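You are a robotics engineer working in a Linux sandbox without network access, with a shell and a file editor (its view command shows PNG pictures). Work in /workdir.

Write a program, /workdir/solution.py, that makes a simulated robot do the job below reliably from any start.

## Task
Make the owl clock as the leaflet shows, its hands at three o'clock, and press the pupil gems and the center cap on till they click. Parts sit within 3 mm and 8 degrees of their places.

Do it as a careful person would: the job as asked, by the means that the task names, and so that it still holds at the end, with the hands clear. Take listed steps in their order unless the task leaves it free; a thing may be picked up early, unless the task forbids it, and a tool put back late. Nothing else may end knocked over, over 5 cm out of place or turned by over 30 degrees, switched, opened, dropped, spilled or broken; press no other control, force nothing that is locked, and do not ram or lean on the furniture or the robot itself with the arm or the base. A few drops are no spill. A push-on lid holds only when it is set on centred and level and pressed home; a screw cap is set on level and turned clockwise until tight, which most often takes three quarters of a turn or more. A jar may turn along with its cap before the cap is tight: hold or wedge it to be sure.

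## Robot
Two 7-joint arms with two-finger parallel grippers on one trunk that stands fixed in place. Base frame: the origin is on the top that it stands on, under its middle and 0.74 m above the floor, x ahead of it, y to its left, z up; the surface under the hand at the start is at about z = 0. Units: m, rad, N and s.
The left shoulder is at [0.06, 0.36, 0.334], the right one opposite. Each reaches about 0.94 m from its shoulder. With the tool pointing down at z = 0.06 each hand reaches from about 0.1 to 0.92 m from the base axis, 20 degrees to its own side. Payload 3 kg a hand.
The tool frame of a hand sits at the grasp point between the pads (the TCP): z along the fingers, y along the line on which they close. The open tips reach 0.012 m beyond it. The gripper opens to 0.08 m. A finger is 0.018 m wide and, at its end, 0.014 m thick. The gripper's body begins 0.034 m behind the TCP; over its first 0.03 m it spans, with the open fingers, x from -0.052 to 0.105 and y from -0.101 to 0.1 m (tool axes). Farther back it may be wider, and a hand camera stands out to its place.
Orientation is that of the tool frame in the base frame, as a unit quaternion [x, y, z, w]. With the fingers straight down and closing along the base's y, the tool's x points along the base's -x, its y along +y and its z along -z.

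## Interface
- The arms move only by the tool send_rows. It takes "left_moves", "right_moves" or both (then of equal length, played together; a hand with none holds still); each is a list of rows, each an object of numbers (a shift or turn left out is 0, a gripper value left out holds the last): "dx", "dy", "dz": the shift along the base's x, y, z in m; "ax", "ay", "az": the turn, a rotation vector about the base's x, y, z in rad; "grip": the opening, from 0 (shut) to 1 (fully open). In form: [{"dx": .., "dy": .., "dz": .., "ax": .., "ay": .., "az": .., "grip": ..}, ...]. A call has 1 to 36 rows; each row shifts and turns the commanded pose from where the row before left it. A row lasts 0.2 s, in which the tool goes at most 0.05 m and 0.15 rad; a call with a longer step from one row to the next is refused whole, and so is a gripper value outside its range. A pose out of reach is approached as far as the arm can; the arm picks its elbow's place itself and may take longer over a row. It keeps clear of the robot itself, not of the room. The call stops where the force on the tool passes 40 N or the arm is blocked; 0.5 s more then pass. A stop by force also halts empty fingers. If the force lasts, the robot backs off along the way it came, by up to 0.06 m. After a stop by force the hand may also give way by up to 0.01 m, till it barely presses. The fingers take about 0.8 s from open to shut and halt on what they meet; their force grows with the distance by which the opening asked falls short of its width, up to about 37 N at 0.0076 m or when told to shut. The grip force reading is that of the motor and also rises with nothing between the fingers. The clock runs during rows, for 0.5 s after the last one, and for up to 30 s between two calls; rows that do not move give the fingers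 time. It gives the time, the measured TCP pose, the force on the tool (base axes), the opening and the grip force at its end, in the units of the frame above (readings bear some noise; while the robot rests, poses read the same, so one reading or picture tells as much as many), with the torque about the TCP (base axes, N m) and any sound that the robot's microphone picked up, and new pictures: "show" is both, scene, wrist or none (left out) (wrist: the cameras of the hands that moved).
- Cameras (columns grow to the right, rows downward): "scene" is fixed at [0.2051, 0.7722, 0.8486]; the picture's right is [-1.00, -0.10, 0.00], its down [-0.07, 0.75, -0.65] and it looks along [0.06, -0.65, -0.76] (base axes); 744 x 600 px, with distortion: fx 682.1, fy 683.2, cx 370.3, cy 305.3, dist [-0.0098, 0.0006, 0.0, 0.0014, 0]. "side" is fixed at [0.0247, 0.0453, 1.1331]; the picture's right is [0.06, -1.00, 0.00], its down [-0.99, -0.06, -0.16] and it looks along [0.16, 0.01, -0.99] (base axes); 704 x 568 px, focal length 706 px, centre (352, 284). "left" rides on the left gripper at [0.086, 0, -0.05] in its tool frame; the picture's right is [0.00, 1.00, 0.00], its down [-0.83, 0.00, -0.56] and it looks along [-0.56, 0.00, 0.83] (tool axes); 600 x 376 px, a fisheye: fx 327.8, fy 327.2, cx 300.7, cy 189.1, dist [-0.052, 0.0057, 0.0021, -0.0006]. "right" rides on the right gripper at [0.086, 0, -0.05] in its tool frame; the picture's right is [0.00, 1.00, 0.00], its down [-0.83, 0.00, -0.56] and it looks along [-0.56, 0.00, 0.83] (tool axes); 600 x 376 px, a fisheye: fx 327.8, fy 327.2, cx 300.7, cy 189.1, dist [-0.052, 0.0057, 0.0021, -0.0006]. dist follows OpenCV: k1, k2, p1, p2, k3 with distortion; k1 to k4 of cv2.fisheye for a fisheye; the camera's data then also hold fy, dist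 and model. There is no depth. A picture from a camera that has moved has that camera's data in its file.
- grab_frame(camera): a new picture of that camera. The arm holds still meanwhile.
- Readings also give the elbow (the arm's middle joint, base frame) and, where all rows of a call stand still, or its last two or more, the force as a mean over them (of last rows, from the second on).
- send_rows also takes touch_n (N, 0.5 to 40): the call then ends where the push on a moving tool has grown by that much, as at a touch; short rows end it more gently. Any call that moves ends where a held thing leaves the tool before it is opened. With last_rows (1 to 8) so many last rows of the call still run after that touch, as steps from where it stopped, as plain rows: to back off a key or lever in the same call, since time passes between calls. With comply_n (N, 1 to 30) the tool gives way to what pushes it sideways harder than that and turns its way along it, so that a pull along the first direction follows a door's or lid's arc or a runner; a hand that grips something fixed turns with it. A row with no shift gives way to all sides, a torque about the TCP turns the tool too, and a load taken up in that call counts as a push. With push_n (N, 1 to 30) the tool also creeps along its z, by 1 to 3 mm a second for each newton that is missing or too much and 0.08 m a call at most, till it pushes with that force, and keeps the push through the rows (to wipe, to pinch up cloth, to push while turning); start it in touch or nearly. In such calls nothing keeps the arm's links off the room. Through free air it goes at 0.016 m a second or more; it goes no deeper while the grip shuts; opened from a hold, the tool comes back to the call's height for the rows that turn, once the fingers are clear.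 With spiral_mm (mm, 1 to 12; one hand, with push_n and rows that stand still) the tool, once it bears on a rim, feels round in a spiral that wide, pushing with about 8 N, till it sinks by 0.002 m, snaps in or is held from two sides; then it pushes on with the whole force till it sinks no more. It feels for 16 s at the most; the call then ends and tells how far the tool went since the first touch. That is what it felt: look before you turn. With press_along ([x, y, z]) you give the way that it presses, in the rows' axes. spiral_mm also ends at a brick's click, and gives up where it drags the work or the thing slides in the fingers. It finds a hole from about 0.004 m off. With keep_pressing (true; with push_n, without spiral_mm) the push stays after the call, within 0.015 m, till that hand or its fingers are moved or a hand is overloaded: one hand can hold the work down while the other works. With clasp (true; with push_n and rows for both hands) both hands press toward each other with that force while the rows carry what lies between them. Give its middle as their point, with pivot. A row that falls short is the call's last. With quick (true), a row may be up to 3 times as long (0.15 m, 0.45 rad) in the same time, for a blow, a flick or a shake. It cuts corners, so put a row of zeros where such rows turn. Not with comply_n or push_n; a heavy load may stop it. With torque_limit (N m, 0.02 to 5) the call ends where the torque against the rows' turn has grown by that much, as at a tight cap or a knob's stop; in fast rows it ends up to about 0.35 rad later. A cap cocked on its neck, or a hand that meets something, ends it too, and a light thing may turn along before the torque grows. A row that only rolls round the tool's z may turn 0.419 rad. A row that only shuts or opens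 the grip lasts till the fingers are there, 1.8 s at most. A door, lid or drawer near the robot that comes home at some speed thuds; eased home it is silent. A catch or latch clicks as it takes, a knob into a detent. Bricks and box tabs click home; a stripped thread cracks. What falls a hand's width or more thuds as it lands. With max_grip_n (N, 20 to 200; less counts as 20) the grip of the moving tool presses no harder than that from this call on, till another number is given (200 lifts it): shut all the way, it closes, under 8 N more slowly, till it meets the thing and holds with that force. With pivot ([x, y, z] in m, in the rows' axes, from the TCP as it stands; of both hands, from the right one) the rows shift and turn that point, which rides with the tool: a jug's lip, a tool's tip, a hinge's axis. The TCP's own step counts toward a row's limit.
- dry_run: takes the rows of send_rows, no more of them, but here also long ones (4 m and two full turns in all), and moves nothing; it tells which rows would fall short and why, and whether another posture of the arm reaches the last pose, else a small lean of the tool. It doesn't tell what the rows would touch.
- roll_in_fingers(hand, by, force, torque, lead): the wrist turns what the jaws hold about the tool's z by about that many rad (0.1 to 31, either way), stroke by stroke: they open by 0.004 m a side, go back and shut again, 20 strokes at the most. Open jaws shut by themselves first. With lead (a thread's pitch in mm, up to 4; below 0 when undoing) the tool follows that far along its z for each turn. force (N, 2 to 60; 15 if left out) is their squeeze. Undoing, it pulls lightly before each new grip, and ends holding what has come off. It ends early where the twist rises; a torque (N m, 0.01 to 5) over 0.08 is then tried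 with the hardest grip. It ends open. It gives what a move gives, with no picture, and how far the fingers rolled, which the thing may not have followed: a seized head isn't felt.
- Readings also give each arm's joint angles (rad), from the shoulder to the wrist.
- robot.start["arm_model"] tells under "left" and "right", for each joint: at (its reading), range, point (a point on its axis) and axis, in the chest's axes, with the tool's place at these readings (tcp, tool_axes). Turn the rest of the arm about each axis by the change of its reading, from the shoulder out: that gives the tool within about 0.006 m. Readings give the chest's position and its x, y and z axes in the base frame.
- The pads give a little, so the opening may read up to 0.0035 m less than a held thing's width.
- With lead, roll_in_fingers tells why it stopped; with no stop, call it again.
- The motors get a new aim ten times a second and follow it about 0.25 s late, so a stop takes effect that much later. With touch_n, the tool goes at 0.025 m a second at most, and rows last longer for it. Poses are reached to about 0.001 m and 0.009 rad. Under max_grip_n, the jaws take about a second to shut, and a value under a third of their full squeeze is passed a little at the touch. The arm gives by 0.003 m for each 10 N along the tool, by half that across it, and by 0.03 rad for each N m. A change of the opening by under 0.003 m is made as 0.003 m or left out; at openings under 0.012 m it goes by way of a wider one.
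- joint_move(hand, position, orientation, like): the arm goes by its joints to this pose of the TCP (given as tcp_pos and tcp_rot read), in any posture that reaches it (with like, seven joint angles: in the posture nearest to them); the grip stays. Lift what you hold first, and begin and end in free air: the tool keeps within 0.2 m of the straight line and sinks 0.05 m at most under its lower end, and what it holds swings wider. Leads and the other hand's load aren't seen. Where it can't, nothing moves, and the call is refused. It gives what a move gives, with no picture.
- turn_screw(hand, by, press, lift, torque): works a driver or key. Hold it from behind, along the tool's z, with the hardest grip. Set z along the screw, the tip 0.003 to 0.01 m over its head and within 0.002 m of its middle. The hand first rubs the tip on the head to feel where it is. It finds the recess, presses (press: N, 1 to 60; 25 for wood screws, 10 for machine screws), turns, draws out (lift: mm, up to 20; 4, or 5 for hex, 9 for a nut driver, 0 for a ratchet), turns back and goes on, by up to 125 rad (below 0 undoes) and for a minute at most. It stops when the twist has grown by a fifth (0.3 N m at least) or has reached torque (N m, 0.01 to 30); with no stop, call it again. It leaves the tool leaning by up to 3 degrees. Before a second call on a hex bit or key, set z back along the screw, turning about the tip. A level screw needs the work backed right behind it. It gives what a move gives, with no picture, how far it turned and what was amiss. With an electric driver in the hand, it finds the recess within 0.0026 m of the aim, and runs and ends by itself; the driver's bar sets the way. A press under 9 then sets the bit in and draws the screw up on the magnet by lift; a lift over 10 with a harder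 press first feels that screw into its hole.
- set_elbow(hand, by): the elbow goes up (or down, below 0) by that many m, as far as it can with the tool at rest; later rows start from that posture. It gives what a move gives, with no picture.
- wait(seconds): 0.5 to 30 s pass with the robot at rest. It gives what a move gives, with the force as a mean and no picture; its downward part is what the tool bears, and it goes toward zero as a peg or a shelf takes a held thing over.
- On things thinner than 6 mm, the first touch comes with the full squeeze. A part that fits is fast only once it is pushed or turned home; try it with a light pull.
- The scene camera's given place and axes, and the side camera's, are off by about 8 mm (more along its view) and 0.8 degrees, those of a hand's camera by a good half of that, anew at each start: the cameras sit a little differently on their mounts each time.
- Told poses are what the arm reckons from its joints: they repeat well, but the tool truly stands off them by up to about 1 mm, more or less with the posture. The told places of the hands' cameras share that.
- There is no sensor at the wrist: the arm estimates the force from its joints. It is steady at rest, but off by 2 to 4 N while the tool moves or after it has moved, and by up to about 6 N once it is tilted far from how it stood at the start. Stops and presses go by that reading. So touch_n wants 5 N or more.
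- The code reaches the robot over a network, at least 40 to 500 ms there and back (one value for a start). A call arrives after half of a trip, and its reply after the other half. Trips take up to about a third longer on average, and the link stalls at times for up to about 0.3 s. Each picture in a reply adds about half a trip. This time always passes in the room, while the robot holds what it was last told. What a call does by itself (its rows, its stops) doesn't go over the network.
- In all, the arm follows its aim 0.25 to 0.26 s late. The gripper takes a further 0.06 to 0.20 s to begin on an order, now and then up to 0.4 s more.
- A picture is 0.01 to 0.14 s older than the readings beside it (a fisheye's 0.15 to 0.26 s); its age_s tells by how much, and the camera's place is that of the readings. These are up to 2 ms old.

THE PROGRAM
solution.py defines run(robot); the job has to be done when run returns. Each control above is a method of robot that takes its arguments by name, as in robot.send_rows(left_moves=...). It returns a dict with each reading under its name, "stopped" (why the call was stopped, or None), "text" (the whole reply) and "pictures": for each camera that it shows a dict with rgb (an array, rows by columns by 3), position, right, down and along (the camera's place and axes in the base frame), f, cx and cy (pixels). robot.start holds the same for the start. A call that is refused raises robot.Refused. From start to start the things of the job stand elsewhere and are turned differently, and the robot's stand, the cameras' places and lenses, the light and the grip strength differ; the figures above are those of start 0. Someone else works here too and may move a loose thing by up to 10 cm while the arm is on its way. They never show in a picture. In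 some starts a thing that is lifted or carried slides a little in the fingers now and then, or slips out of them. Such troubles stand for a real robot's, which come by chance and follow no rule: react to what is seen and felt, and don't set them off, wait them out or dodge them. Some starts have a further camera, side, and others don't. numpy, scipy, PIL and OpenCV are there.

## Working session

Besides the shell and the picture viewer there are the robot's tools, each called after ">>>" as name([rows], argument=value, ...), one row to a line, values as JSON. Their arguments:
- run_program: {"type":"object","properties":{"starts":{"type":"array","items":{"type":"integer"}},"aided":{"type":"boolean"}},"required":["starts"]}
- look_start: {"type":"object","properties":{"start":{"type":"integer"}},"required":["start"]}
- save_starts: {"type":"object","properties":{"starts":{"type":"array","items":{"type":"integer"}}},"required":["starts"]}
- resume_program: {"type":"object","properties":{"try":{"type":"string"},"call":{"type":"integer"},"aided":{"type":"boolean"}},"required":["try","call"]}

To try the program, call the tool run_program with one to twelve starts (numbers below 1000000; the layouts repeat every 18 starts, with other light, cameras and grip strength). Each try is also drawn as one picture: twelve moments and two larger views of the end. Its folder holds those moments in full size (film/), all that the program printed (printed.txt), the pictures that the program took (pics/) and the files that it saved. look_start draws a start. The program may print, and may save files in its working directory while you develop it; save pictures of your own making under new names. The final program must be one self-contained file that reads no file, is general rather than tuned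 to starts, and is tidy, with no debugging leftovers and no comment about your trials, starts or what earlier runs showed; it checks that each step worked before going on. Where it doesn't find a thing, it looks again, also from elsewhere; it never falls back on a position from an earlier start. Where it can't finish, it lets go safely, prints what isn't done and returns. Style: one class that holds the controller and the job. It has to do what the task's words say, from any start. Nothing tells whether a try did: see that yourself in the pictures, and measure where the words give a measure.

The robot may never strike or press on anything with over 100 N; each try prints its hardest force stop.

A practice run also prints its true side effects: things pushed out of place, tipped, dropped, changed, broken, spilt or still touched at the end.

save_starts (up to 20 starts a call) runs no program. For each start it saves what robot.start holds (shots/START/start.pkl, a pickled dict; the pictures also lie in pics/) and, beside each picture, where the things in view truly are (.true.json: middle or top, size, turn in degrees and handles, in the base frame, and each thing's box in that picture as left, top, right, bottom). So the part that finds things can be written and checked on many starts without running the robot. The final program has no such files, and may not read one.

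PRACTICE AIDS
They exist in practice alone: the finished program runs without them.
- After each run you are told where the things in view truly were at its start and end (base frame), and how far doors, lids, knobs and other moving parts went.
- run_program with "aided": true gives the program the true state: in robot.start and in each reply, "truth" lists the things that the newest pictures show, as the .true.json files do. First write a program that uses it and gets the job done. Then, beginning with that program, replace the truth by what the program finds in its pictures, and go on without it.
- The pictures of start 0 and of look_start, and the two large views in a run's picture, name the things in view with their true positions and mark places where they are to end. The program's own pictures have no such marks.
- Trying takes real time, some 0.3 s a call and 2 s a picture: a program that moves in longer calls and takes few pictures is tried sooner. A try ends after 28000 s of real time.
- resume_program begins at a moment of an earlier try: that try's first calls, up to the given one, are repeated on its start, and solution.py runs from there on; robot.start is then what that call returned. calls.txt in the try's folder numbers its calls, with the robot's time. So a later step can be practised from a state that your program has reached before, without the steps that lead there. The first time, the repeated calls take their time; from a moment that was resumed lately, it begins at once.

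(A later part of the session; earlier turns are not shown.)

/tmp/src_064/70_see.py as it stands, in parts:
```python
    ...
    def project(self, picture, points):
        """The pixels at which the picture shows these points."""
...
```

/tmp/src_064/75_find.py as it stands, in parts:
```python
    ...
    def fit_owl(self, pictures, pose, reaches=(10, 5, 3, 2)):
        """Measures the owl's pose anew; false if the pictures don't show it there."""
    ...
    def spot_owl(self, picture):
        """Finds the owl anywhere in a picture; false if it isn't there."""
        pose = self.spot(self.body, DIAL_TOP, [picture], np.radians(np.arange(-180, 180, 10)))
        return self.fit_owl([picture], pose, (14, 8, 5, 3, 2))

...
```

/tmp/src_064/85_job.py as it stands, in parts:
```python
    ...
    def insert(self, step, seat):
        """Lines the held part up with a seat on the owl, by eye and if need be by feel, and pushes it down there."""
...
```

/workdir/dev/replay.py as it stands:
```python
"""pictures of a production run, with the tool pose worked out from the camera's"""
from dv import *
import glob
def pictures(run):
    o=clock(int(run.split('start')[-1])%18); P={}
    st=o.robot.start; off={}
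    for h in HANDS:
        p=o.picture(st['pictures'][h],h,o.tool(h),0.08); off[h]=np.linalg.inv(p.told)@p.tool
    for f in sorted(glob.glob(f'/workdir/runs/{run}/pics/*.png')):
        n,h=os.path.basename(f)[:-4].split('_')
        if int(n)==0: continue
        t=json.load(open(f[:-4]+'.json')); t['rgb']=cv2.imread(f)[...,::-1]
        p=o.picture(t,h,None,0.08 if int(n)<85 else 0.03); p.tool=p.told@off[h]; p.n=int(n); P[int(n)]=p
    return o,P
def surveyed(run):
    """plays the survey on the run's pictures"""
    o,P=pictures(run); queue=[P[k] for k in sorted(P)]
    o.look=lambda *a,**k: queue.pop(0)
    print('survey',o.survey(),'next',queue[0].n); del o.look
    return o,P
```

View /tmp/v/a.png

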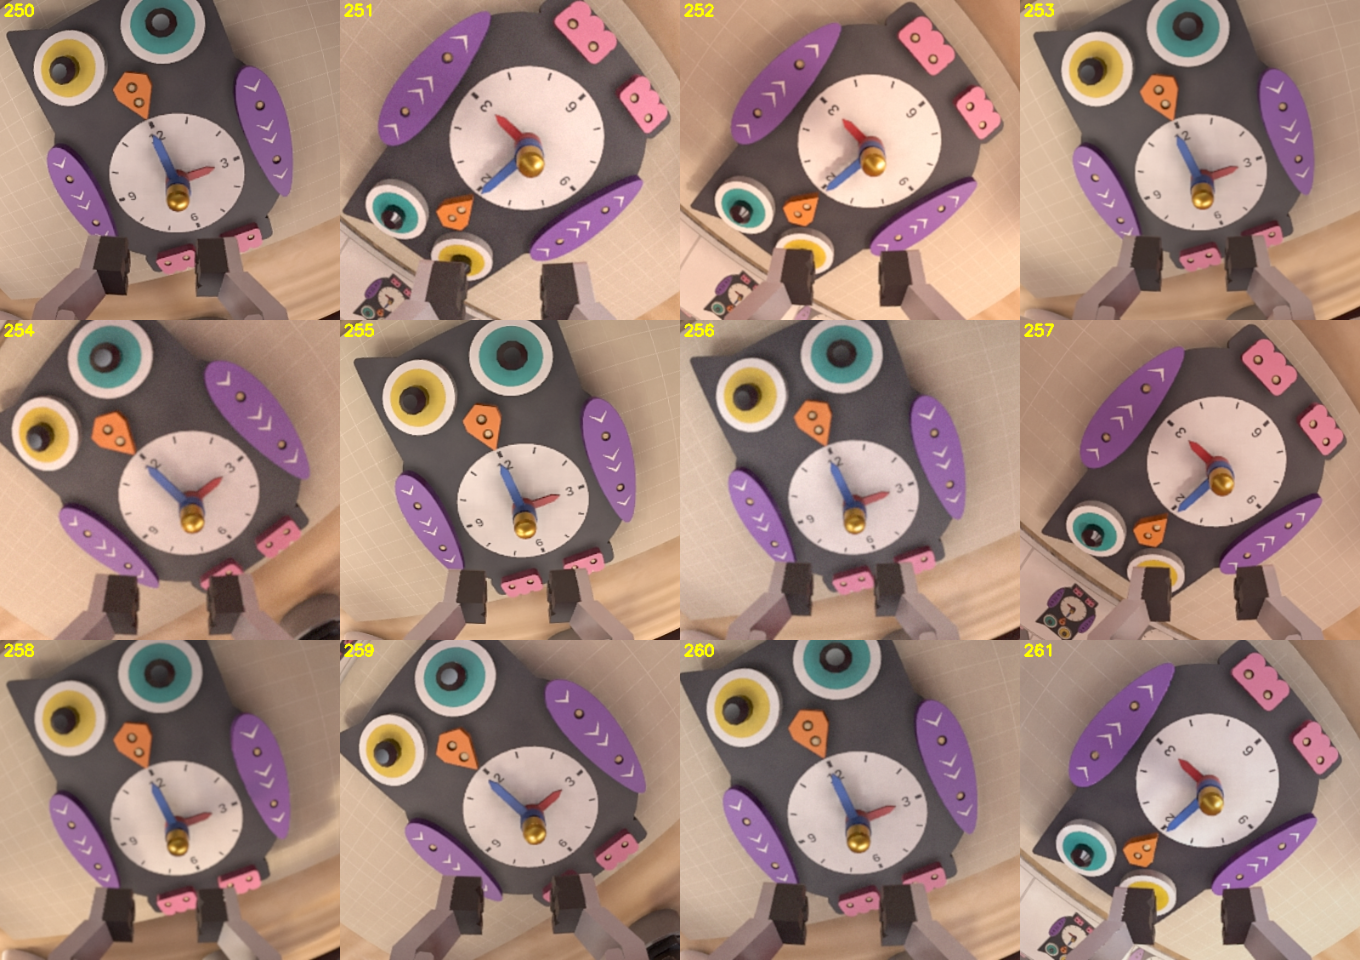

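```bash
cd /workdir && cat > dev/slips.py <<'E'
"""what followed each lift, from calls.txt: I = put on, L = laid on the board, ? = anything else (with time)"""
import sys,re,glob
for d in sorted(glob.glob('/workdir/runs/'+sys.argv[1]+'*')):
    C=[l.split() for l in open(d+'/calls.txt') if l.strip() and l.split()[0].isdigit()]
    C=[c for c in C if c[3]!='wait']; s=''.join({'joint_move':'J','send_rows':'R','grab_frame':'P'}[c[3]] for c in C); out=[]
    for m in re.finditer('JR?RRPRPRPRP(?=R)',s):
        t=s[m.end():m.end()+40]
        if re.match('R{2,3}J[JR]*?RPRPR{6,}(P|J)',t): out.append('I')
        elif re.match('R{2,3}J[JR]*?P(J+P)*R{7}J',t): out.append('L')
        else: out.append('?%s(pic %d):%s'%(C[m.end()][1],s[:m.end()].count('P'),t[:22]))
    try: log=open(d+'/log.txt').read(); note='left tool %d'%log.count('held thing left')
    except OSError: note=''
    print(d[-8:],' '.join(out),note)
E
python3 dev/slips.py 053_ | cut -c1-200; echo; python3 dev/slips.py 065_ | cut -c1-240
```

```text
start200 I I ?232.1(pic 37):RRJPRRRRRRRRJPJJPJRRPR I I I I I I I I I I left tool 0
start201 I I I I I I I I I I ?828.8(pic 113):RRJJJPJPRRRRRRRRJPJPJJ I I left tool 0
start202 I ?172.7(pic 28):RRJJPRRRRRRRRJPJPJRRPR I ?290.1(pic 44):RRJPRRRRRRRRJJPJPJJJJJ I I I I I I I I I I left tool 0
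start203 I I I ?321.0(pic 50):RRJJJPRRRRRRRRJJPJPJRR I I I I I I I I ?805.8(pic 129):RRJPJPRRRRRRRRJPJPJRRP I I left tool 0
start204 I I ?281.8(pic 37):RRJJPJPRRRRRRRRJPJPJRR I ?409.9(pic 54):RRJJJPRRRRRRRRJPJPJJJJ I I I I I I I ?959.0(pic 127):RRJJPRRRRRRRRJJPJPJRRP I I left tool 0
start205 ?116.2(pic 19):RRJPRRRRRRRRJPJPJRRPRP I I I I I ?440.9(pic 71):RRJRRRRJPJPJRRPRPRPRPR I I I I ?698.6(pic 113):RRJPRRRRRRRRJPJPJJJJJJ I I I left tool 1
start206 ?102.5(pic 19):RRJPRRRRRRRRJPJPJRRPRP I I I I I I I I I ?598.4(pic 108):RRJJPRRRRRRRRJJPJPJJJJ I ?710.3(pic 125):RRJJPRRRRRRRRJJPJPJJJJ I I left tool 0
start207 I I I ?333.0(pic 53):RRJJPRRRRRRRRJPJPJJJJR I I I I I I I I I left tool 0
start208 I I I I I I I I I I I I left tool 0
start209 I I I I I I I I I I I I left tool 0
start210 I I I I I I I I I I I I left tool 0
start211 ?109.2(pic 19):RRJPRRRRRRRRJPJPJRRPRP I I I I I I I I I ?622.1(pic 107):RRJPRRRRRRRRJPJPJJJJJR I I I left tool 0

start250 I I I ?273.4(pic 48):RRJPRRRRRRRRJJPJPJRRPR I I I I I I I ?668.0(pic 119):RRJJPRRRRRRRRJPJPJJJJJ I I 
start251 ?122.1(pic 21):RRJJPRRRRRRRRJPJPJRRPR I I I I ?412.4(pic 67):RRRRRRJPJPJJJJJRRPRPRP I I I I I I ?763.5(pic 128):RRJJJPRRRRRRRRJPJPJJJJ I I 
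start252 ?136.7(pic 21):RRJJJPRRRRRRRRJPJPJRRP I I I I I I I I I I I I 
start253 I I ?227.4(pic 39):RRJPJPRRRRRRRRJPJPJRRP I ?331.5(pic 56):RRJJPRRRRRRRRJJPJPJRRP I I I I I I ?658.9(pic 117):RRJJPRRRRRRRRJJPJPJJJJ I I I 
start254 I I ?220.6(pic 39):RRJPRRRRRRRRJPJJPJJRRP I I I I I I I I I I 
start255 I I I I I I I I I I I I 
start256 I ?162.8(pic 30):RRJPRRRRRRRRJPJPJRRPRP I ?245.5(pic 46):RRJPRRRRRRRRJJPJPJJJJJ I ?353.9(pic 62):RRRRRRJPJPJRRPRPRPRPRR I I I I I I I I I 
start257 I I I ?275.9(pic 48):RRJJJPRRRRRRRRJJPJPJRR I I I I I I I ?669.9(pic 119):RRJPRRRRRRRRJPJPJRRPRP I I 
start258 I I ?290.3(pic 41):RRJJPJPRRRRRRRRJPJPJRR I ?408.3(pic 58):RRJJJJJPRRRRRRRRJPJPJJ I I I I I I I ?911.9(pic 130):RRJJJPJPRRRRRRRRJJPJPJ I I 
start259 ?112.9(pic 21):RRJPRRRRRRRRJPJPJRRPRP I ?211.0(pic 37):RRRRRRJPJPJRRRRPRPRPRP I I I I I I I I ?692.5(pic 121):RRJPRRRRRRRRJPJPJJJJJR I I I 
start260 ?130.7(pic 21):RRJJPRRRRRRRRJPJPJRRPR I I I ?362.9(pic 56):RRJJPJPRRRRRRRRJPJPJJJ I I I I I I ?742.2(pic 118):RRJPRRRRRRRRJPJPJJJJJR I ?866.1(pic 135):RRJJJPRRRRRRRRJPJPJJJJ I I 
start261 I I I ?317.1(pic 55):RRJJPRRRRRRRRJPJPJJJJR I I I I I I I I I 
```

```bash
cd /workdir && sed -i "s/P(J+P)\*R{7}J/P(J+P)*R{8}J/" dev/slips.py && rm -f /tmp/v/a.png && python3 - <<'E'
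import cv2,glob,numpy as np
rows=[]
for s,n in ((251,67),(256,62),(259,37)):
    F=[f for f in sorted(glob.glob(f'runs/065_start{s}/pics/*.png')) if '/000_' not in f]; r=[]
    for f in F[n-2:n+2]:
        im=cv2.imread(f)[40:, 130:470]; im=(255*(im/255)**0.8).astype(np.uint8); cv2.putText(im,f'{s} {f.split("/")[-1]}',(4,18),0,.5,(0,255,255),1); r.append(im)
    rows.append(np.hstack(r))
cv2.imwrite('/tmp/v/a.png',np.vstack(rows))
E
python3 dev/slips.py 065_ | cut -c1-140
```

```text
start250 I I I L I I I I I I I L I I 
start251 L I I I I ?412.4(pic 67):RRRRRRJPJPJJJJJRRPRPRP I I I I I I L I I 
start252 L I I I I I I I I I I I I 
start253 I I L I L I I I I I I L I I I 
start254 I I L I I I I I I I I I I 
start255 I I I I I I I I I I I I 
start256 I L I L I ?353.9(pic 62):RRRRRRJPJPJRRPRPRPRPRR I I I I I I I I I 
start257 I I I L I I I I I I I L I I 
start258 I I L I L I I I I I I I L I I 
start259 L I ?211.0(pic 37):RRRRRRJPJPJRRRRPRPRPRP I I I I I I I I L I I I 
start260 L I I I L I I I I I I L I L I I 
start261 I I I L I I I I I I I I I 
```

View /tmp/v/a.png

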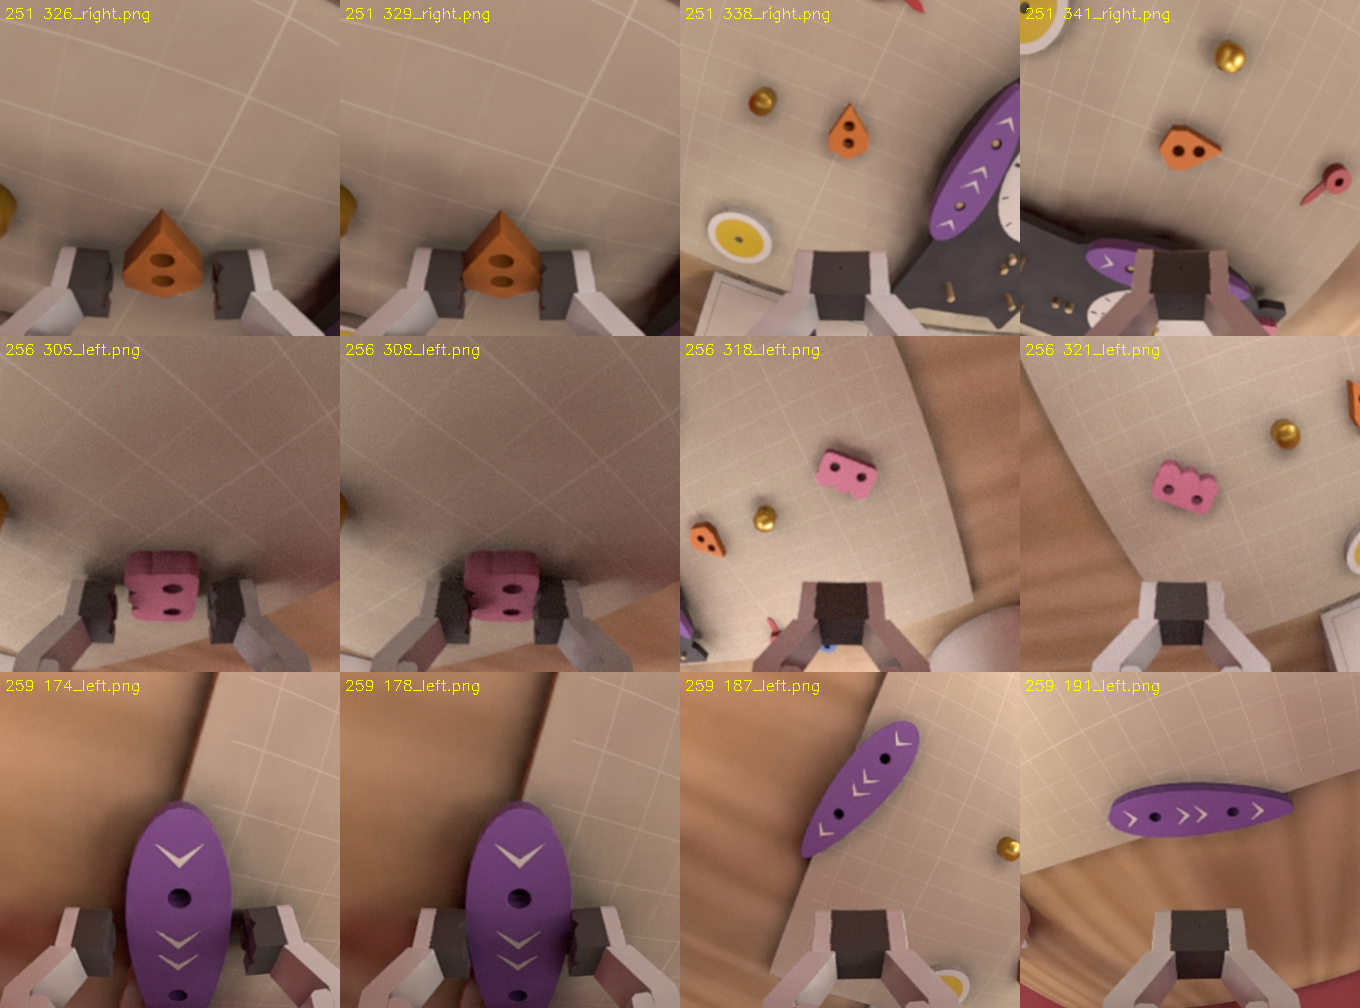

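>>> run_program(starts=[262,263,264,265,266,267,280,281,282,283,284,285])

```text
start 262: the program ran to its end; ended at 1096 s after 721 calls; force stops 0; side effects: none; picture: runs/066_start262/film.png
truly, at the start (base frame, m): owl clock body middle [0.325, -0.02, 0.036], turned -90.0 degrees; owl wing middle [0.387, 0.273, 0.014], turned -132.0 degrees; yellow eye disc middle [0.441, -0.219, 0.014], turned -166.0 degrees; owl foot middle [0.115, 0.147, 0.005], turned -76.0 degrees; owl wing middle [0.38, -0.31, 0.014], turned 116.0 degrees; teal eye disc middle [0.422, 0.136, 0.014], turned -128.0 degrees; owl foot middle [0.23, 0.254, 0.014], turned 167.0 degrees; owl beak middle [0.319, -0.17, 0.014], turned -70.0 degrees; hour hand middle [0.061, -0.168, 0.005], turned 103.0 degrees; minute hand middle [0.272, -0.229, 0.014], turned -150.0 degrees; pupil gem middle [0.31, 0.125, 0.016], turned -90.0 degrees; pupil gem middle [0.281, 0.165, 0.016], turned 28.0 degrees; center cap middle [0.34, -0.219, 0.016], turned -94.0 degrees; owl clock leaflet middle [0.595, -0.02, 0.133], turned -90.0 degrees; beige project board middle [0.325, -0.02, 0.005], turned -90.0 degrees
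truly, at the end (base frame, m): owl clock body middle [0.277, -0.063, 0.036], turned -90.0 degrees; owl wing middle [0.253, 0.013, 0.039], turned -92.0 degrees; yellow eye disc middle [0.352, -0.029, 0.039], turned -137.0 degrees; owl foot middle [0.166, -0.034, 0.039], turned -89.0 degrees; owl wing middle [0.253, -0.138, 0.039], turned -88.0 degrees; teal eye disc middle [0.352, -0.096, 0.039], turned 137.0 degrees; owl foot middle [0.166, -0.093, 0.039], turned -90.0 degrees; owl beak middle [0.314, -0.063, 0.039], turned -89.0 degrees; hour hand middle [0.242, -0.073, 0.04], turned -180.0 degrees; minute hand middle [0.26, -0.063, 0.049], turned -89.0 degrees; pupil gem middle [0.351, -0.028, 0.05], turned -158.0 degrees; pupil gem middle [0.352, -0.096, 0.05], turned -42.0 degrees; center cap middle [0.243, -0.063, 0.061], turned -55.0 degrees
The owl clock is made.

start 263: the program ran to its end; ended at 842 s after 590 calls; force stops 0; side effects: none; picture: runs/066_start263/film.png
truly, at the start (base frame, m): owl clock body middle [0.325, -0.02, 0.036], turned -90.0 degrees; owl wing middle [0.294, 0.278, 0.014], turned 23.0 degrees; yellow eye disc middle [0.4, -0.195, 0.014], turned -90.0 degrees; owl foot middle [0.074, 0.162, 0.005], turned -37.0 degrees; owl wing middle [0.36, -0.325, 0.014], turned 68.0 degrees; teal eye disc middle [0.403, 0.125, 0.014], turned -87.0 degrees; owl foot middle [0.257, 0.186, 0.014], turned -146.0 degrees; owl beak middle [0.46, -0.188, 0.014], turned -92.0 degrees; hour hand middle [0.219, -0.15, 0.014], turned -177.0 degrees; minute hand middle [0.189, -0.25, 0.014], turned -43.0 degrees; pupil gem middle [0.31, 0.125, 0.016], turned -90.0 degrees; pupil gem middle [0.31, 0.18, 0.016], turned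 -90.0 degrees; center cap middle [0.328, -0.192, 0.016], turned -141.0 degrees; owl clock leaflet middle [0.595, -0.02, 0.133], turned -90.0 degrees
truly, at the end (base frame, m): owl clock body middle [0.324, -0.022, 0.036], turned -91.0 degrees; owl wing middle [0.3, 0.054, 0.039], turned -93.0 degrees; yellow eye disc middle [0.399, 0.011, 0.039], turned -98.0 degrees; owl foot middle [0.213, -0.05, 0.039], turned -91.0 degrees; owl wing middle [0.299, -0.097, 0.039], turned -89.0 degrees; teal eye disc middle [0.398, -0.057, 0.039], turned 160.0 degrees; owl foot middle [0.213, 0.01, 0.039], turned -91.0 degrees; owl beak middle [0.36, -0.022, 0.039], turned -91.0 degrees; hour hand middle [0.289, -0.032, 0.04], turned 179.0 degrees; minute hand middle [0.306, -0.021, 0.049], turned -90.0 degrees; pupil gem middle [0.399, 0.011, 0.05], turned -159.0 degrees; pupil gem middle [0.398, -0.057, 0.05], turned -158.0 degrees; center cap middle [0.289, -0.021, 0.061], turned -99.0 degrees
The owl clock is made.

start 264: the program ran to its end; ended at 905 s after 580 calls; force stops 0; side effects: none; picture: runs/066_start264/film.png
truly, at the start (base frame, m): owl clock body middle [0.325, 0.18, 0.036], turned -90.0 degrees; owl wing middle [0.343, 0.457, 0.014], turned 89.0 degrees; yellow eye disc middle [0.442, 0.022, 0.014], turned -32.0 degrees; owl foot middle [0.112, 0.073, 0.005], turned 98.0 degrees; owl wing middle [0.401, -0.138, 0.014], turned 139.0 degrees; teal eye disc middle [0.437, 0.353, 0.014], turned -149.0 degrees; owl foot middle [0.166, 0.177, 0.014], turned -125.0 degrees; owl beak middle [0.319, 0.029, 0.014], turned -70.0 degrees; hour hand middle [0.204, 0.025, 0.014], turned -120.0 degrees; minute hand middle [0.162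, -0.063, 0.014], turned 19.0 degrees; pupil gem middle [0.273, 0.363, 0.016], turned -56.0 degrees; pupil gem middle [0.31, 0.38, 0.016], turned -90.0 degrees; center cap middle [0.32, -0.025, 0.016], turned -90.0 degrees; owl clock leaflet middle [0.595, 0.18, 0.133], turned -90.0 degrees; beige project board middle [0.325, 0.18, 0.005], turned -90.0 degrees
truly, at the end (base frame, m): owl clock body middle [0.326, 0.183, 0.036], turned -89.0 degrees; owl wing middle [0.301, 0.258, 0.039], turned -91.0 degrees; yellow eye disc middle [0.4, 0.219, 0.039], turned -63.0 degrees; owl foot middle [0.215, 0.152, 0.039], turned -88.0 degrees; owl wing middle [0.303, 0.108, 0.039], turned -87.0 degrees; teal eye disc middle [0.401, 0.15, 0.039], turned 137.0 degrees; owl foot middle [0.215, 0.212, 0.039], turned -89.0 degrees; owl beak middle [0.362, 0.184, 0.039], turned -89.0 degrees; hour hand middle [0.291, 0.173, 0.04], turned -179.0 degrees; minute hand middle [0.309, 0.183, 0.049], turned -89.0 degrees; pupil gem middle [0.401, 0.15, 0.05], turned -44.0 degrees; pupil gem middle [0.4, 0.218, 0.05], turned 167.0 degrees; center cap middle [0.291, 0.183, 0.061], turned -123.0 degrees
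The owl clock is made.

start 265: the program ran to its end; ended at 1086 s after 681 calls; force stops 0; side effects: none; picture: runs/066_start265/film.png
truly, at the start (base frame, m): owl clock body middle [0.325, -0.02, 0.036], turned -90.0 degrees; owl wing middle [0.405, 0.322, 0.012], turned 169.0 degrees; yellow eye disc middle [0.436, -0.155, 0.014], turned 89.0 degrees; owl foot middle [0.146, 0.015, 0.005], turned 173.0 degrees; owl wing middle [0.432, -0.308, 0.014], turned -34.0 degrees; teal eye disc middle [0.316, 0.174, 0.014], turned -131.0 degrees; owl foot middle [0.179, 0.229, 0.014], turned 36.0 degrees; owl beak middle [0.319, -0.171, 0.014], turned -70.0 degrees; hour hand middle [0.15, -0.074, 0.009], turned 98.0 degrees; minute hand middle [0.252, -0.169, 0.014], turned 146.0 degrees; pupil gem middle [0.288, 0.112, 0.016], turned 140.0 degrees; pupil gem middle [0.303, 0.27, 0.016], turned 109.0 degrees; center cap middle [0.32, -0.225, 0.016], turned -90.0 degrees; owl clock leaflet middle [0.595, -0.02, 0.133], turned -90.0 degrees; beige project board middle [0.325, -0.02, 0.005], turned -90.0 degrees
truly, at the end (base frame, m): owl clock body middle [0.323, -0.022, 0.036], turned -90.0 degrees; owl wing middle [0.299, 0.054, 0.039], turned -92.0 degrees; yellow eye disc middle [0.398, 0.012, 0.039], turned 123.0 degrees; owl foot middle [0.213, 0.008, 0.039], turned -90.0 degrees; owl wing middle [0.299, -0.097, 0.039], turned -88.0 degrees; teal eye disc middle [0.398, -0.056, 0.039], turned 113.0 degrees; owl foot middle [0.212, -0.052, 0.039], turned -90.0 degrees; owl beak middle [0.36, -0.022, 0.039], turned -90.0 degrees; hour hand middle [0.288, -0.032, 0.04], turned 179.0 degrees; minute hand middle [0.306, -0.022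, 0.049], turned -90.0 degrees; pupil gem middle [0.398, 0.012, 0.05], turned 83.0 degrees; pupil gem middle [0.398, -0.056, 0.05], turned -165.0 degrees; center cap middle [0.289, -0.021, 0.061], turned -59.0 degrees
The owl clock is made.

start 266: the program ran to its end; ended at 932 s after 669 calls; force stops 0; side effects: none; picture: runs/066_start266/film.png
truly, at the start (base frame, m): owl clock body middle [0.325, 0.08, 0.036], turned -90.0 degrees; owl wing middle [0.418, 0.35, 0.014], turned -46.0 degrees; yellow eye disc middle [0.394, -0.128, 0.014], turned -59.0 degrees; owl foot middle [0.157, 0.069, 0.01], turned 102.0 degrees; owl wing middle [0.311, -0.249, 0.014], turned 151.0 degrees; teal eye disc middle [0.44, 0.226, 0.014], turned 10.0 degrees; owl foot middle [0.156, 0.206, 0.01], turned -77.0 degrees; owl beak middle [0.319, -0.071, 0.014], turned -70.0 degrees; hour hand middle [0.257, -0.056, 0.014], turned -104.0 degrees; minute hand middle [0.104, -0.054, 0.005], turned 65.0 degrees; pupil gem middle [0.287, 0.217, 0.016], turned 31.0 degrees; pupil gem middle [0.31, 0.28, 0.016], turned -90.0 degrees; center cap middle [0.32, -0.125, 0.016], turned -90.0 degrees; owl clock leaflet middle [0.595, 0.08, 0.133], turned -90.0 degrees; beige project board middle [0.325, 0.08, 0.005], turned -90.0 degrees
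truly, at the end (base frame, m): owl clock body middle [0.325, 0.078, 0.036], turned -90.0 degrees; owl wing middle [0.3, 0.154, 0.039], turned -92.0 degrees; yellow eye disc middle [0.399, 0.112, 0.039], turned -8.0 degrees; owl foot middle [0.213, 0.109, 0.039], turned -90.0 degrees; owl wing middle [0.3, 0.003, 0.039], turned -88.0 degrees; teal eye disc middle [0.399, 0.045, 0.039], turned -16.0 degrees; owl foot middle [0.213, 0.049, 0.039], turned -90.0 degrees; owl beak middle [0.361, 0.079, 0.039], turned -91.0 degrees; hour hand middle [0.291, 0.069, 0.04], turned -177.0 degrees; minute hand middle [0.308, 0.079, 0.049], turned -89.0 degrees; pupil gem middle [0.399, 0.113, 0.05], turned -53.0 degrees; pupil gem middle [0.399, 0.045, 0.05], turned 4.0 degrees; center cap middle [0.29, 0.079, 0.061], turned -22.0 degrees
The owl clock is made.

start 267: the program ran to its end; ended at 930 s after 693 calls; force stops 0; side effects: none; picture: runs/066_start267/film.png
truly, at the start (base frame, m): owl clock body middle [0.325, 0.08, 0.036], turned -90.0 degrees; owl wing middle [0.42, 0.359, 0.014], turned -17.0 degrees; yellow eye disc middle [0.442, -0.082, 0.014], turned -137.0 degrees; owl foot middle [0.253, 0.346, 0.014], turned -94.0 degrees; owl wing middle [0.402, -0.236, 0.014], turned 37.0 degrees; teal eye disc middle [0.373, 0.219, 0.014], turned -72.0 degrees; owl foot middle [0.047, 0.22, 0.005], turned 69.0 degrees; owl beak middle [0.357, -0.064, 0.014], turned -115.0 degrees; hour hand middle [0.236, -0.07, 0.014], turned -90.0 degrees; minute hand middle [0.166, -0.1, 0.014], turned 134.0 degrees; pupil gem middle [0.284, 0.23, 0.016], turned 180.0 degrees; pupil gem middle [0.31, 0.28, 0.016], turned -90.0 degrees; center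 cap middle [0.32, -0.125, 0.016], turned -90.0 degrees; owl clock leaflet middle [0.603, 0.07, 0.133], turned -90.0 degrees; beige project board middle [0.325, 0.08, 0.005], turned -90.0 degrees
truly, at the end (base frame, m): owl clock body middle [0.323, 0.08, 0.036], turned -88.0 degrees; owl wing middle [0.297, 0.155, 0.039], turned -90.0 degrees; yellow eye disc middle [0.397, 0.117, 0.039], turned -164.0 degrees; owl foot middle [0.211, 0.107, 0.039], turned -88.0 degrees; owl wing middle [0.301, 0.004, 0.039], turned -87.0 degrees; teal eye disc middle [0.399, 0.049, 0.039], turned 177.0 degrees; owl foot middle [0.213, 0.047, 0.039], turned -88.0 degrees; owl beak middle [0.36, 0.081, 0.039], turned -88.0 degrees; hour hand middle [0.289, 0.069, 0.04], turned -179.0 degrees; minute hand middle [0.306, 0.08, 0.049], turned -88.0 degrees; pupil gem middle [0.397, 0.116, 0.05], turned 103.0 degrees; pupil gem middle [0.399, 0.048, 0.05], turned -15.0 degrees; center cap middle [0.289, 0.08, 0.061], turned -10.0 degrees
The owl clock is made.

start 280: the program ran to its end; ended at 736 s after 585 calls; force stops 0; side effects: none; picture: runs/066_start280/film.png
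truly, at the start (base frame, m): owl clock body middle [0.325, -0.02, 0.036], turned -90.0 degrees; owl wing middle [0.387, 0.273, 0.014], turned -132.0 degrees; yellow eye disc middle [0.441, -0.219, 0.014], turned -166.0 degrees; owl foot middle [0.115, 0.147, 0.005], turned -76.0 degrees; owl wing middle [0.38, -0.31, 0.014], turned 116.0 degrees; teal eye disc middle [0.422, 0.136, 0.014], turned -128.0 degrees; owl foot middle [0.23, 0.253, 0.014], turned 167.0 degrees; owl beak middle [0.319, -0.171, 0.014], turned -70.0 degrees; hour hand middle [0.061, -0.168, 0.005], turned 103.0 degrees; minute hand middle [0.272, -0.229, 0.014], turned -150.0 degrees; pupil gem middle [0.31, 0.125, 0.016], turned -90.0 degrees; pupil gem middle [0.281, 0.165, 0.016], turned 28.0 degrees; center cap middle [0.34, -0.219, 0.016], turned -94.0 degrees; owl clock leaflet middle [0.595, -0.02, 0.133], turned -90.0 degrees; beige project board middle [0.325, -0.02, 0.005], turned -90.0 degrees
truly, at the end (base frame, m): owl clock body middle [0.323, -0.02, 0.036], turned -91.0 degrees; owl wing middle [0.299, 0.056, 0.039], turned -93.0 degrees; yellow eye disc middle [0.398, 0.013, 0.039], turned -139.0 degrees; owl foot middle [0.212, 0.011, 0.039], turned -91.0 degrees; owl wing middle [0.298, -0.095, 0.039], turned -89.0 degrees; teal eye disc middle [0.396, -0.055, 0.039], turned 143.0 degrees; owl foot middle [0.211, -0.049, 0.039], turned -91.0 degrees; owl beak middle [0.359, -0.02, 0.039], turned -90.0 degrees; hour hand middle [0.288, -0.03, 0.04], turned -178.0 degrees; minute hand middle [0.305, -0.019, 0.049], turned -91.0 degrees; pupil gem middle [0.398, 0.013, 0.05], turned -152.0 degrees; pupil gem middle [0.397, -0.055, 0.05], turned -56.0 degrees; center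 cap middle [0.288, -0.019, 0.061], turned -41.0 degrees
The owl clock is made.

start 281: the program ran to its end; ended at 787 s after 568 calls; force stops 0; side effects: none; picture: runs/066_start281/film.png
truly, at the start (base frame, m): owl clock body middle [0.325, -0.02, 0.036], turned -90.0 degrees; owl wing middle [0.294, 0.278, 0.014], turned 23.0 degrees; yellow eye disc middle [0.4, -0.195, 0.014], turned -90.0 degrees; owl foot middle [0.074, 0.162, 0.005], turned -37.0 degrees; owl wing middle [0.36, -0.325, 0.014], turned 68.0 degrees; teal eye disc middle [0.403, 0.125, 0.014], turned -87.0 degrees; owl foot middle [0.257, 0.186, 0.014], turned -146.0 degrees; owl beak middle [0.46, -0.188, 0.014], turned -92.0 degrees; hour hand middle [0.219, -0.15, 0.014], turned -177.0 degrees; minute hand middle [0.189, -0.25, 0.014], turned -43.0 degrees; pupil gem middle [0.31, 0.125, 0.016], turned -90.0 degrees; pupil gem middle [0.31, 0.18, 0.016], turned -90.0 degrees; center cap middle [0.328, -0.192, 0.016], turned -141.0 degrees; owl clock leaflet middle [0.595, -0.02, 0.133], turned -90.0 degrees; beige project board middle [0.325, -0.02, 0.005], turned -90.0 degrees
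truly, at the end (base frame, m): owl clock body middle [0.325, -0.018, 0.036], turned -90.0 degrees; owl wing middle [0.301, 0.058, 0.039], turned -92.0 degrees; yellow eye disc middle [0.399, 0.016, 0.039], turned -111.0 degrees; owl foot middle [0.214, -0.048, 0.039], turned -90.0 degrees; owl wing middle [0.301, -0.093, 0.039], turned -88.0 degrees; teal eye disc middle [0.4, -0.051, 0.039], turned -177.0 degrees; owl foot middle [0.214, 0.012, 0.039], turned -89.0 degrees; owl beak middle [0.362, -0.017, 0.039], turned -90.0 degrees; hour hand middle [0.29, -0.028, 0.04], turned -180.0 degrees; minute hand middle [0.308, -0.017, 0.049], turned -90.0 degrees; pupil gem middle [0.399, 0.017, 0.05], turned -144.0 degrees; pupil gem middle [0.4, -0.051, 0.05], turned -145.0 degrees; center cap middle [0.29, -0.018, 0.061], turned -102.0 degrees
The owl clock is made.

start 282: the program ran to its end; ended at 903 s after 628 calls; force stops 0; side effects: none; picture: runs/066_start282/film.png
truly, at the start (base frame, m): owl clock body middle [0.325, 0.18, 0.036], turned -90.0 degrees; owl wing middle [0.343, 0.457, 0.014], turned 89.0 degrees; yellow eye disc middle [0.442, 0.022, 0.014], turned -32.0 degrees; owl foot middle [0.112, 0.073, 0.005], turned 98.0 degrees; owl wing middle [0.401, -0.138, 0.014], turned 139.0 degrees; teal eye disc middle [0.437, 0.353, 0.014], turned -149.0 degrees; owl foot middle [0.166, 0.177, 0.014], turned -125.0 degrees; owl beak middle [0.319, 0.029, 0.014], turned -70.0 degrees; hour hand middle [0.204, 0.025, 0.014], turned -120.0 degrees; minute hand middle [0.162, -0.063, 0.014], turned 19.0 degrees; pupil gem middle [0.273, 0.363, 0.016], turned -56.0 degrees; pupil gem middle [0.31, 0.38, 0.016], turned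 -90.0 degrees; center cap middle [0.32, -0.025, 0.016], turned -90.0 degrees; owl clock leaflet middle [0.595, 0.18, 0.133], turned -90.0 degrees
truly, at the end (base frame, m): owl clock body middle [0.325, 0.183, 0.036], turned -90.0 degrees; owl wing middle [0.3, 0.259, 0.039], turned -92.0 degrees; yellow eye disc middle [0.4, 0.217, 0.039], turned -50.0 degrees; owl foot middle [0.214, 0.153, 0.039], turned -90.0 degrees; owl wing middle [0.3, 0.108, 0.039], turned -88.0 degrees; teal eye disc middle [0.399, 0.149, 0.039], turned 133.0 degrees; owl foot middle [0.214, 0.213, 0.039], turned -90.0 degrees; owl beak middle [0.361, 0.183, 0.039], turned -90.0 degrees; hour hand middle [0.29, 0.173, 0.04], turned -180.0 degrees; minute hand middle [0.308, 0.183, 0.049], turned -91.0 degrees; pupil gem middle [0.399, 0.149, 0.05], turned -157.0 degrees; pupil gem middle [0.399, 0.217, 0.05], turned -173.0 degrees; center cap middle [0.29, 0.183, 0.061], turned -119.0 degrees
The owl clock is made.

start 283: the program ran to its end; ended at 1087 s after 862 calls; force stops 0; side effects: none; picture: runs/066_start283/film.png
truly, at the start (base frame, m): owl clock body middle [0.325, -0.02, 0.036], turned -90.0 degrees; owl wing middle [0.405, 0.322, 0.012], turned 169.0 degrees; yellow eye disc middle [0.436, -0.155, 0.014], turned 89.0 degrees; owl foot middle [0.146, 0.015, 0.005], turned 173.0 degrees; owl wing middle [0.432, -0.308, 0.014], turned -34.0 degrees; teal eye disc middle [0.316, 0.174, 0.014], turned -131.0 degrees; owl foot middle [0.179, 0.229, 0.014], turned 36.0 degrees; owl beak middle [0.319, -0.171, 0.014], turned -70.0 degrees; hour hand middle [0.15, -0.074, 0.009], turned 98.0 degrees; minute hand middle [0.252, -0.169,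 0.014], turned 146.0 degrees; pupil gem middle [0.288, 0.112, 0.016], turned 140.0 degrees; pupil gem middle [0.303, 0.27, 0.016], turned 109.0 degrees; center cap middle [0.32, -0.225, 0.016], turned -90.0 degrees; owl clock leaflet middle [0.595, -0.02, 0.133], turned -90.0 degrees; beige project board middle [0.325, -0.02, 0.005], turned -90.0 degrees
truly, at the end (base frame, m): owl clock body middle [0.318, -0.05, 0.036], turned -87.0 degrees; owl wing middle [0.29, 0.024, 0.039], turned -89.0 degrees; yellow eye disc middle [0.391, -0.012, 0.039], turned 108.0 degrees; owl foot middle [0.206, -0.026, 0.039], turned -87.0 degrees; owl wing middle [0.298, -0.126, 0.039], turned -85.0 degrees; teal eye disc middle [0.395, -0.08, 0.039], turned 118.0 degrees; owl foot middle [0.208, -0.086, 0.039], turned -87.0 degrees; owl beak middle [0.355, -0.048, 0.039], turned -87.0 degrees; hour hand middle [0.284, -0.062, 0.04], turned -177.0 degrees; minute hand middle [0.302, -0.051, 0.049], turned -87.0 degrees; pupil gem middle [0.391, -0.012, 0.05], turned 75.0 degrees; pupil gem middle [0.395, -0.08, 0.05], turned -155.0 degrees; center cap middle [0.284, -0.052, 0.061], turned -155.0 degrees
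The owl clock is made.

start 284: the program ran to its end; ended at 881 s after 678 calls; force stops 0; side effects: none; picture: runs/066_start284/film.png
truly, at the start (base frame, m): owl clock body middle [0.325, 0.08, 0.036], turned -90.0 degrees; owl wing middle [0.418, 0.35, 0.014], turned -46.0 degrees; yellow eye disc middle [0.394, -0.128, 0.014], turned -59.0 degrees; owl foot middle [0.157, 0.069, 0.01], turned 102.0 degrees; owl wing middle [0.311, -0.249, 0.014], turned 151.0 degrees; teal eye disc middle [0.44, 0.226, 0.014], turned 10.0 degrees; owl foot middle [0.156, 0.206, 0.01], turned -77.0 degrees; owl beak middle [0.319, -0.071, 0.014], turned -70.0 degrees; hour hand middle [0.257, -0.056, 0.014], turned -104.0 degrees; minute hand middle [0.104, -0.054, 0.005], turned 65.0 degrees; pupil gem middle [0.287, 0.217, 0.016], turned 31.0 degrees; pupil gem middle [0.31, 0.28, 0.016], turned -90.0 degrees; center cap middle [0.32, -0.125, 0.016], turned -90.0 degrees; owl clock leaflet middle [0.595, 0.08, 0.133], turned -90.0 degrees; beige project board middle [0.325, 0.08, 0.005], turned -90.0 degrees
truly, at the end (base frame, m): owl clock body middle [0.325, 0.077, 0.036], turned -91.0 degrees; owl wing middle [0.302, 0.153, 0.039], turned -93.0 degrees; yellow eye disc middle [0.4, 0.11, 0.039], turned -13.0 degrees; owl foot middle [0.214, 0.109, 0.039], turned -91.0 degrees; owl wing middle [0.299, 0.002, 0.039], turned -89.0 degrees; teal eye disc middle [0.399, 0.042, 0.039], turned -14.0 degrees; owl foot middle [0.213, 0.05, 0.039], turned -91.0 degrees; owl beak middle [0.362, 0.076, 0.039], turned -91.0 degrees; hour hand middle [0.29, 0.067, 0.04], turned 178.0 degrees; minute hand middle [0.308, 0.078, 0.049], turned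 -91.0 degrees; pupil gem middle [0.4, 0.11, 0.05], turned -31.0 degrees; pupil gem middle [0.399, 0.042, 0.05], turned -1.0 degrees; center cap middle [0.29, 0.078, 0.061], turned -38.0 degrees
The owl clock is made.

start 285: the program ran to its end; ended at 986 s after 637 calls; force stops 0; side effects: none; picture: runs/066_start285/film.png
truly, at the start (base frame, m): owl clock body middle [0.325, 0.08, 0.036], turned -90.0 degrees; owl wing middle [0.42, 0.359, 0.014], turned -17.0 degrees; yellow eye disc middle [0.442, -0.082, 0.014], turned -137.0 degrees; owl foot middle [0.253, 0.346, 0.014], turned -94.0 degrees; owl wing middle [0.402, -0.236, 0.014], turned 37.0 degrees; teal eye disc middle [0.373, 0.219, 0.014], turned -72.0 degrees; owl foot middle [0.047, 0.22, 0.005], turned 69.0 degrees; owl beak middle [0.357, -0.064, 0.014], turned -115.0 degrees; hour hand middle [0.236, -0.07, 0.014], turned -90.0 degrees; minute hand middle [0.166, -0.1, 0.014], turned 134.0 degrees; pupil gem middle [0.284, 0.23, 0.016], turned 180.0 degrees; pupil gem middle [0.31, 0.28, 0.016], turned -90.0 degrees; center cap middle [0.32, -0.125, 0.016], turned -90.0 degrees; owl clock leaflet middle [0.603, 0.07, 0.133], turned -90.0 degrees; beige project board middle [0.325, 0.08, 0.005], turned -90.0 degrees
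truly, at the end (base frame, m): owl clock body middle [0.32, 0.087, 0.036], turned -88.0 degrees; owl wing middle [0.294, 0.162, 0.039], turned -90.0 degrees; yellow eye disc middle [0.393, 0.124, 0.039], turned -150.0 degrees; owl foot middle [0.208, 0.114, 0.039], turned -89.0 degrees; owl wing middle [0.298, 0.011, 0.039], turned -86.0 degrees; teal eye disc middle [0.395, 0.055, 0.039], turned -179.0 degrees; owl foot middle [0.21, 0.054, 0.039], turned -90.0 degrees; owl beak middle [0.356, 0.088, 0.039], turned -89.0 degrees; hour hand middle [0.286, 0.076, 0.04], turned -178.0 degrees; minute hand middle [0.303, 0.087, 0.049], turned -88.0 degrees; pupil gem middle [0.393, 0.123, 0.05], turned 112.0 degrees; pupil gem middle [0.395, 0.055, 0.05], turned 152.0 degrees; center cap middle [0.285, 0.086, 0.061], turned -20.0 degrees
The owl clock is made.
```

```bash
cd /workdir; python3 dev/slips.py 066_ | cut -c1-170; cat > /tmp/a.py <<'E'
import sys; sys.path.insert(0,'/workdir/dev')
from replay import *
for run in ('066_start262','066_start283'):
    o,P=surveyed(run); last=o.owl.copy(); print(run,last[:3,3]*1e3); keys=sorted(P); prev=None
    C=[l.split() for l in open(f'/workdir/runs/{run}/calls.txt') if 'grab_frame' in l]
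    for k,n in enumerate(keys):
        if k<13: continue
        p=P[n]; u=o.project(p,o.owl[:3,3]); 
        if not(60<u[0]<540 and 40<u[1]<330): continue
        if o.fit_owl([p],o.owl) or o.spot_owl(p):
            if np.linalg.norm(o.owl[:2,3]-last[:2,3])>0.008: print('  moved between',prev,'and',(k,n,C[k][1]),o.owl[:3,3]*1e3)
            last=o.owl.copy(); prev=(k,n,C[k][1])
E
python3 /tmp/a.py 2>&1 | tail -12
```

```text
start262 I ?225.1(pic 35):RRJRRRRJPJPJRRPRPRPRPR I L I L I L I I I I I I I I 
start263 I I I I I I I I I ?635.1(pic 102):RRRRRRJPJPJRRPRPRPRPRR I I I 
start264 I I I I I I I I I I I I 
start265 L I I L I I I I I I I L I I I 
start266 I L I L L I I I I I I I I I I 
start267 I I L L I I I I I I I I I L I 
start280 I I I I I I I I I I I I 
start281 I I I I I I I I I I I I 
start282 I I I L I I I I I I I I I 
start283 L I I L I I I I I I I L I I ?769.0(pic 143):RRRRRRJPJPJJJJJJRRPRPR L L ?913.9(pic 163):RRRRRRJPJPJPJPJRRRRRRR L I 
start284 I L I L L I I I I I I I I I I 
start285 I I L I I I I I I I I I I 
survey True next 90
066_start262 [243.52 -64.43  33.76]
survey True next 67
066_start283 [289.22 -19.29  33.87]
  moved between (166, 804, '937.2') and (167, 817, '954.3') [281.22 -44.96  33.42]
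```

```bash
cd /workdir && rm -f /tmp/v/a.png && python3 - <<'E'
import cv2,glob,numpy as np
ims=[]
for s,ns in ((283,(142,143,144,149,151,156,158,162,163,164,166,168,173,175)),(262,(35,36)),(263,(102,103))):
    F=[f for f in sorted(glob.glob(f'runs/066_start{s}/pics/*.png')) if '/000_' not in f]
    for n in ns:
        im=cv2.imread(F[n-1])[100:360, 190:410]; im=(255*(im/255)**0.7).astype(np.uint8); cv2.putText(im,f'{s} #{n}',(4,18),0,.5,(0,255,255),1); ims.append(im)
cv2.imwrite('/tmp/v/a.png',np.vstack([np.hstack(ims[i:i+6]) for i in (0,6,12)]))
E
```

```text
(no output)
```

View /tmp/v/a.png

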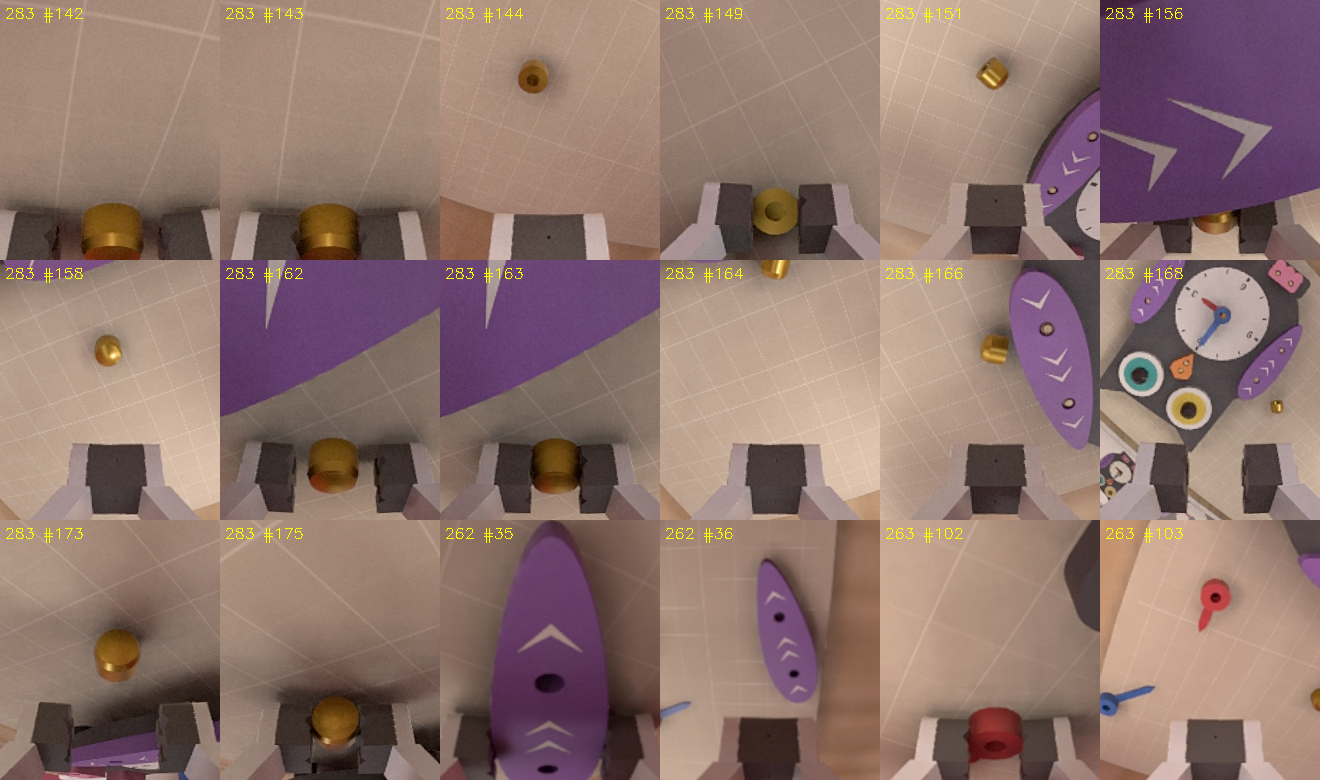

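```bash
cd /workdir && cmp solution.py runs/066_start285/solution.py && cmp solution.py runs/065_start250/solution.py && echo same && grep -c '^class ' solution.py && grep -n 'print(' solution.py && rm -f /tmp/v/a.png && python3 - <<'E'
import cv2,glob,numpy as np
ims=[]
for s in [*range(262,268),*range(280,286)]:
    f=sorted(glob.glob(f'runs/066_start{s}/pics/*.png'),key=lambda f:int(f.split('/')[-1].split('_')[0]))[-1]; im=cv2.imread(f)[:, 100:500]
    im=(255*(im/255)**0.8).astype(np.uint8); cv2.putText(im,str(s),(4,18),0,.6,(0,255,255),2); ims.append(cv2.resize(im,(280,264)))
cv2.imwrite('/tmp/v/a.png',np.vstack([np.hstack(ims[i:i+4]) for i in (0,4,8)]))
E
```

```text
same
1
1640:        print("Not done: " + ", ".join(step.name for step in left) if left else "The owl clock is made.")
```

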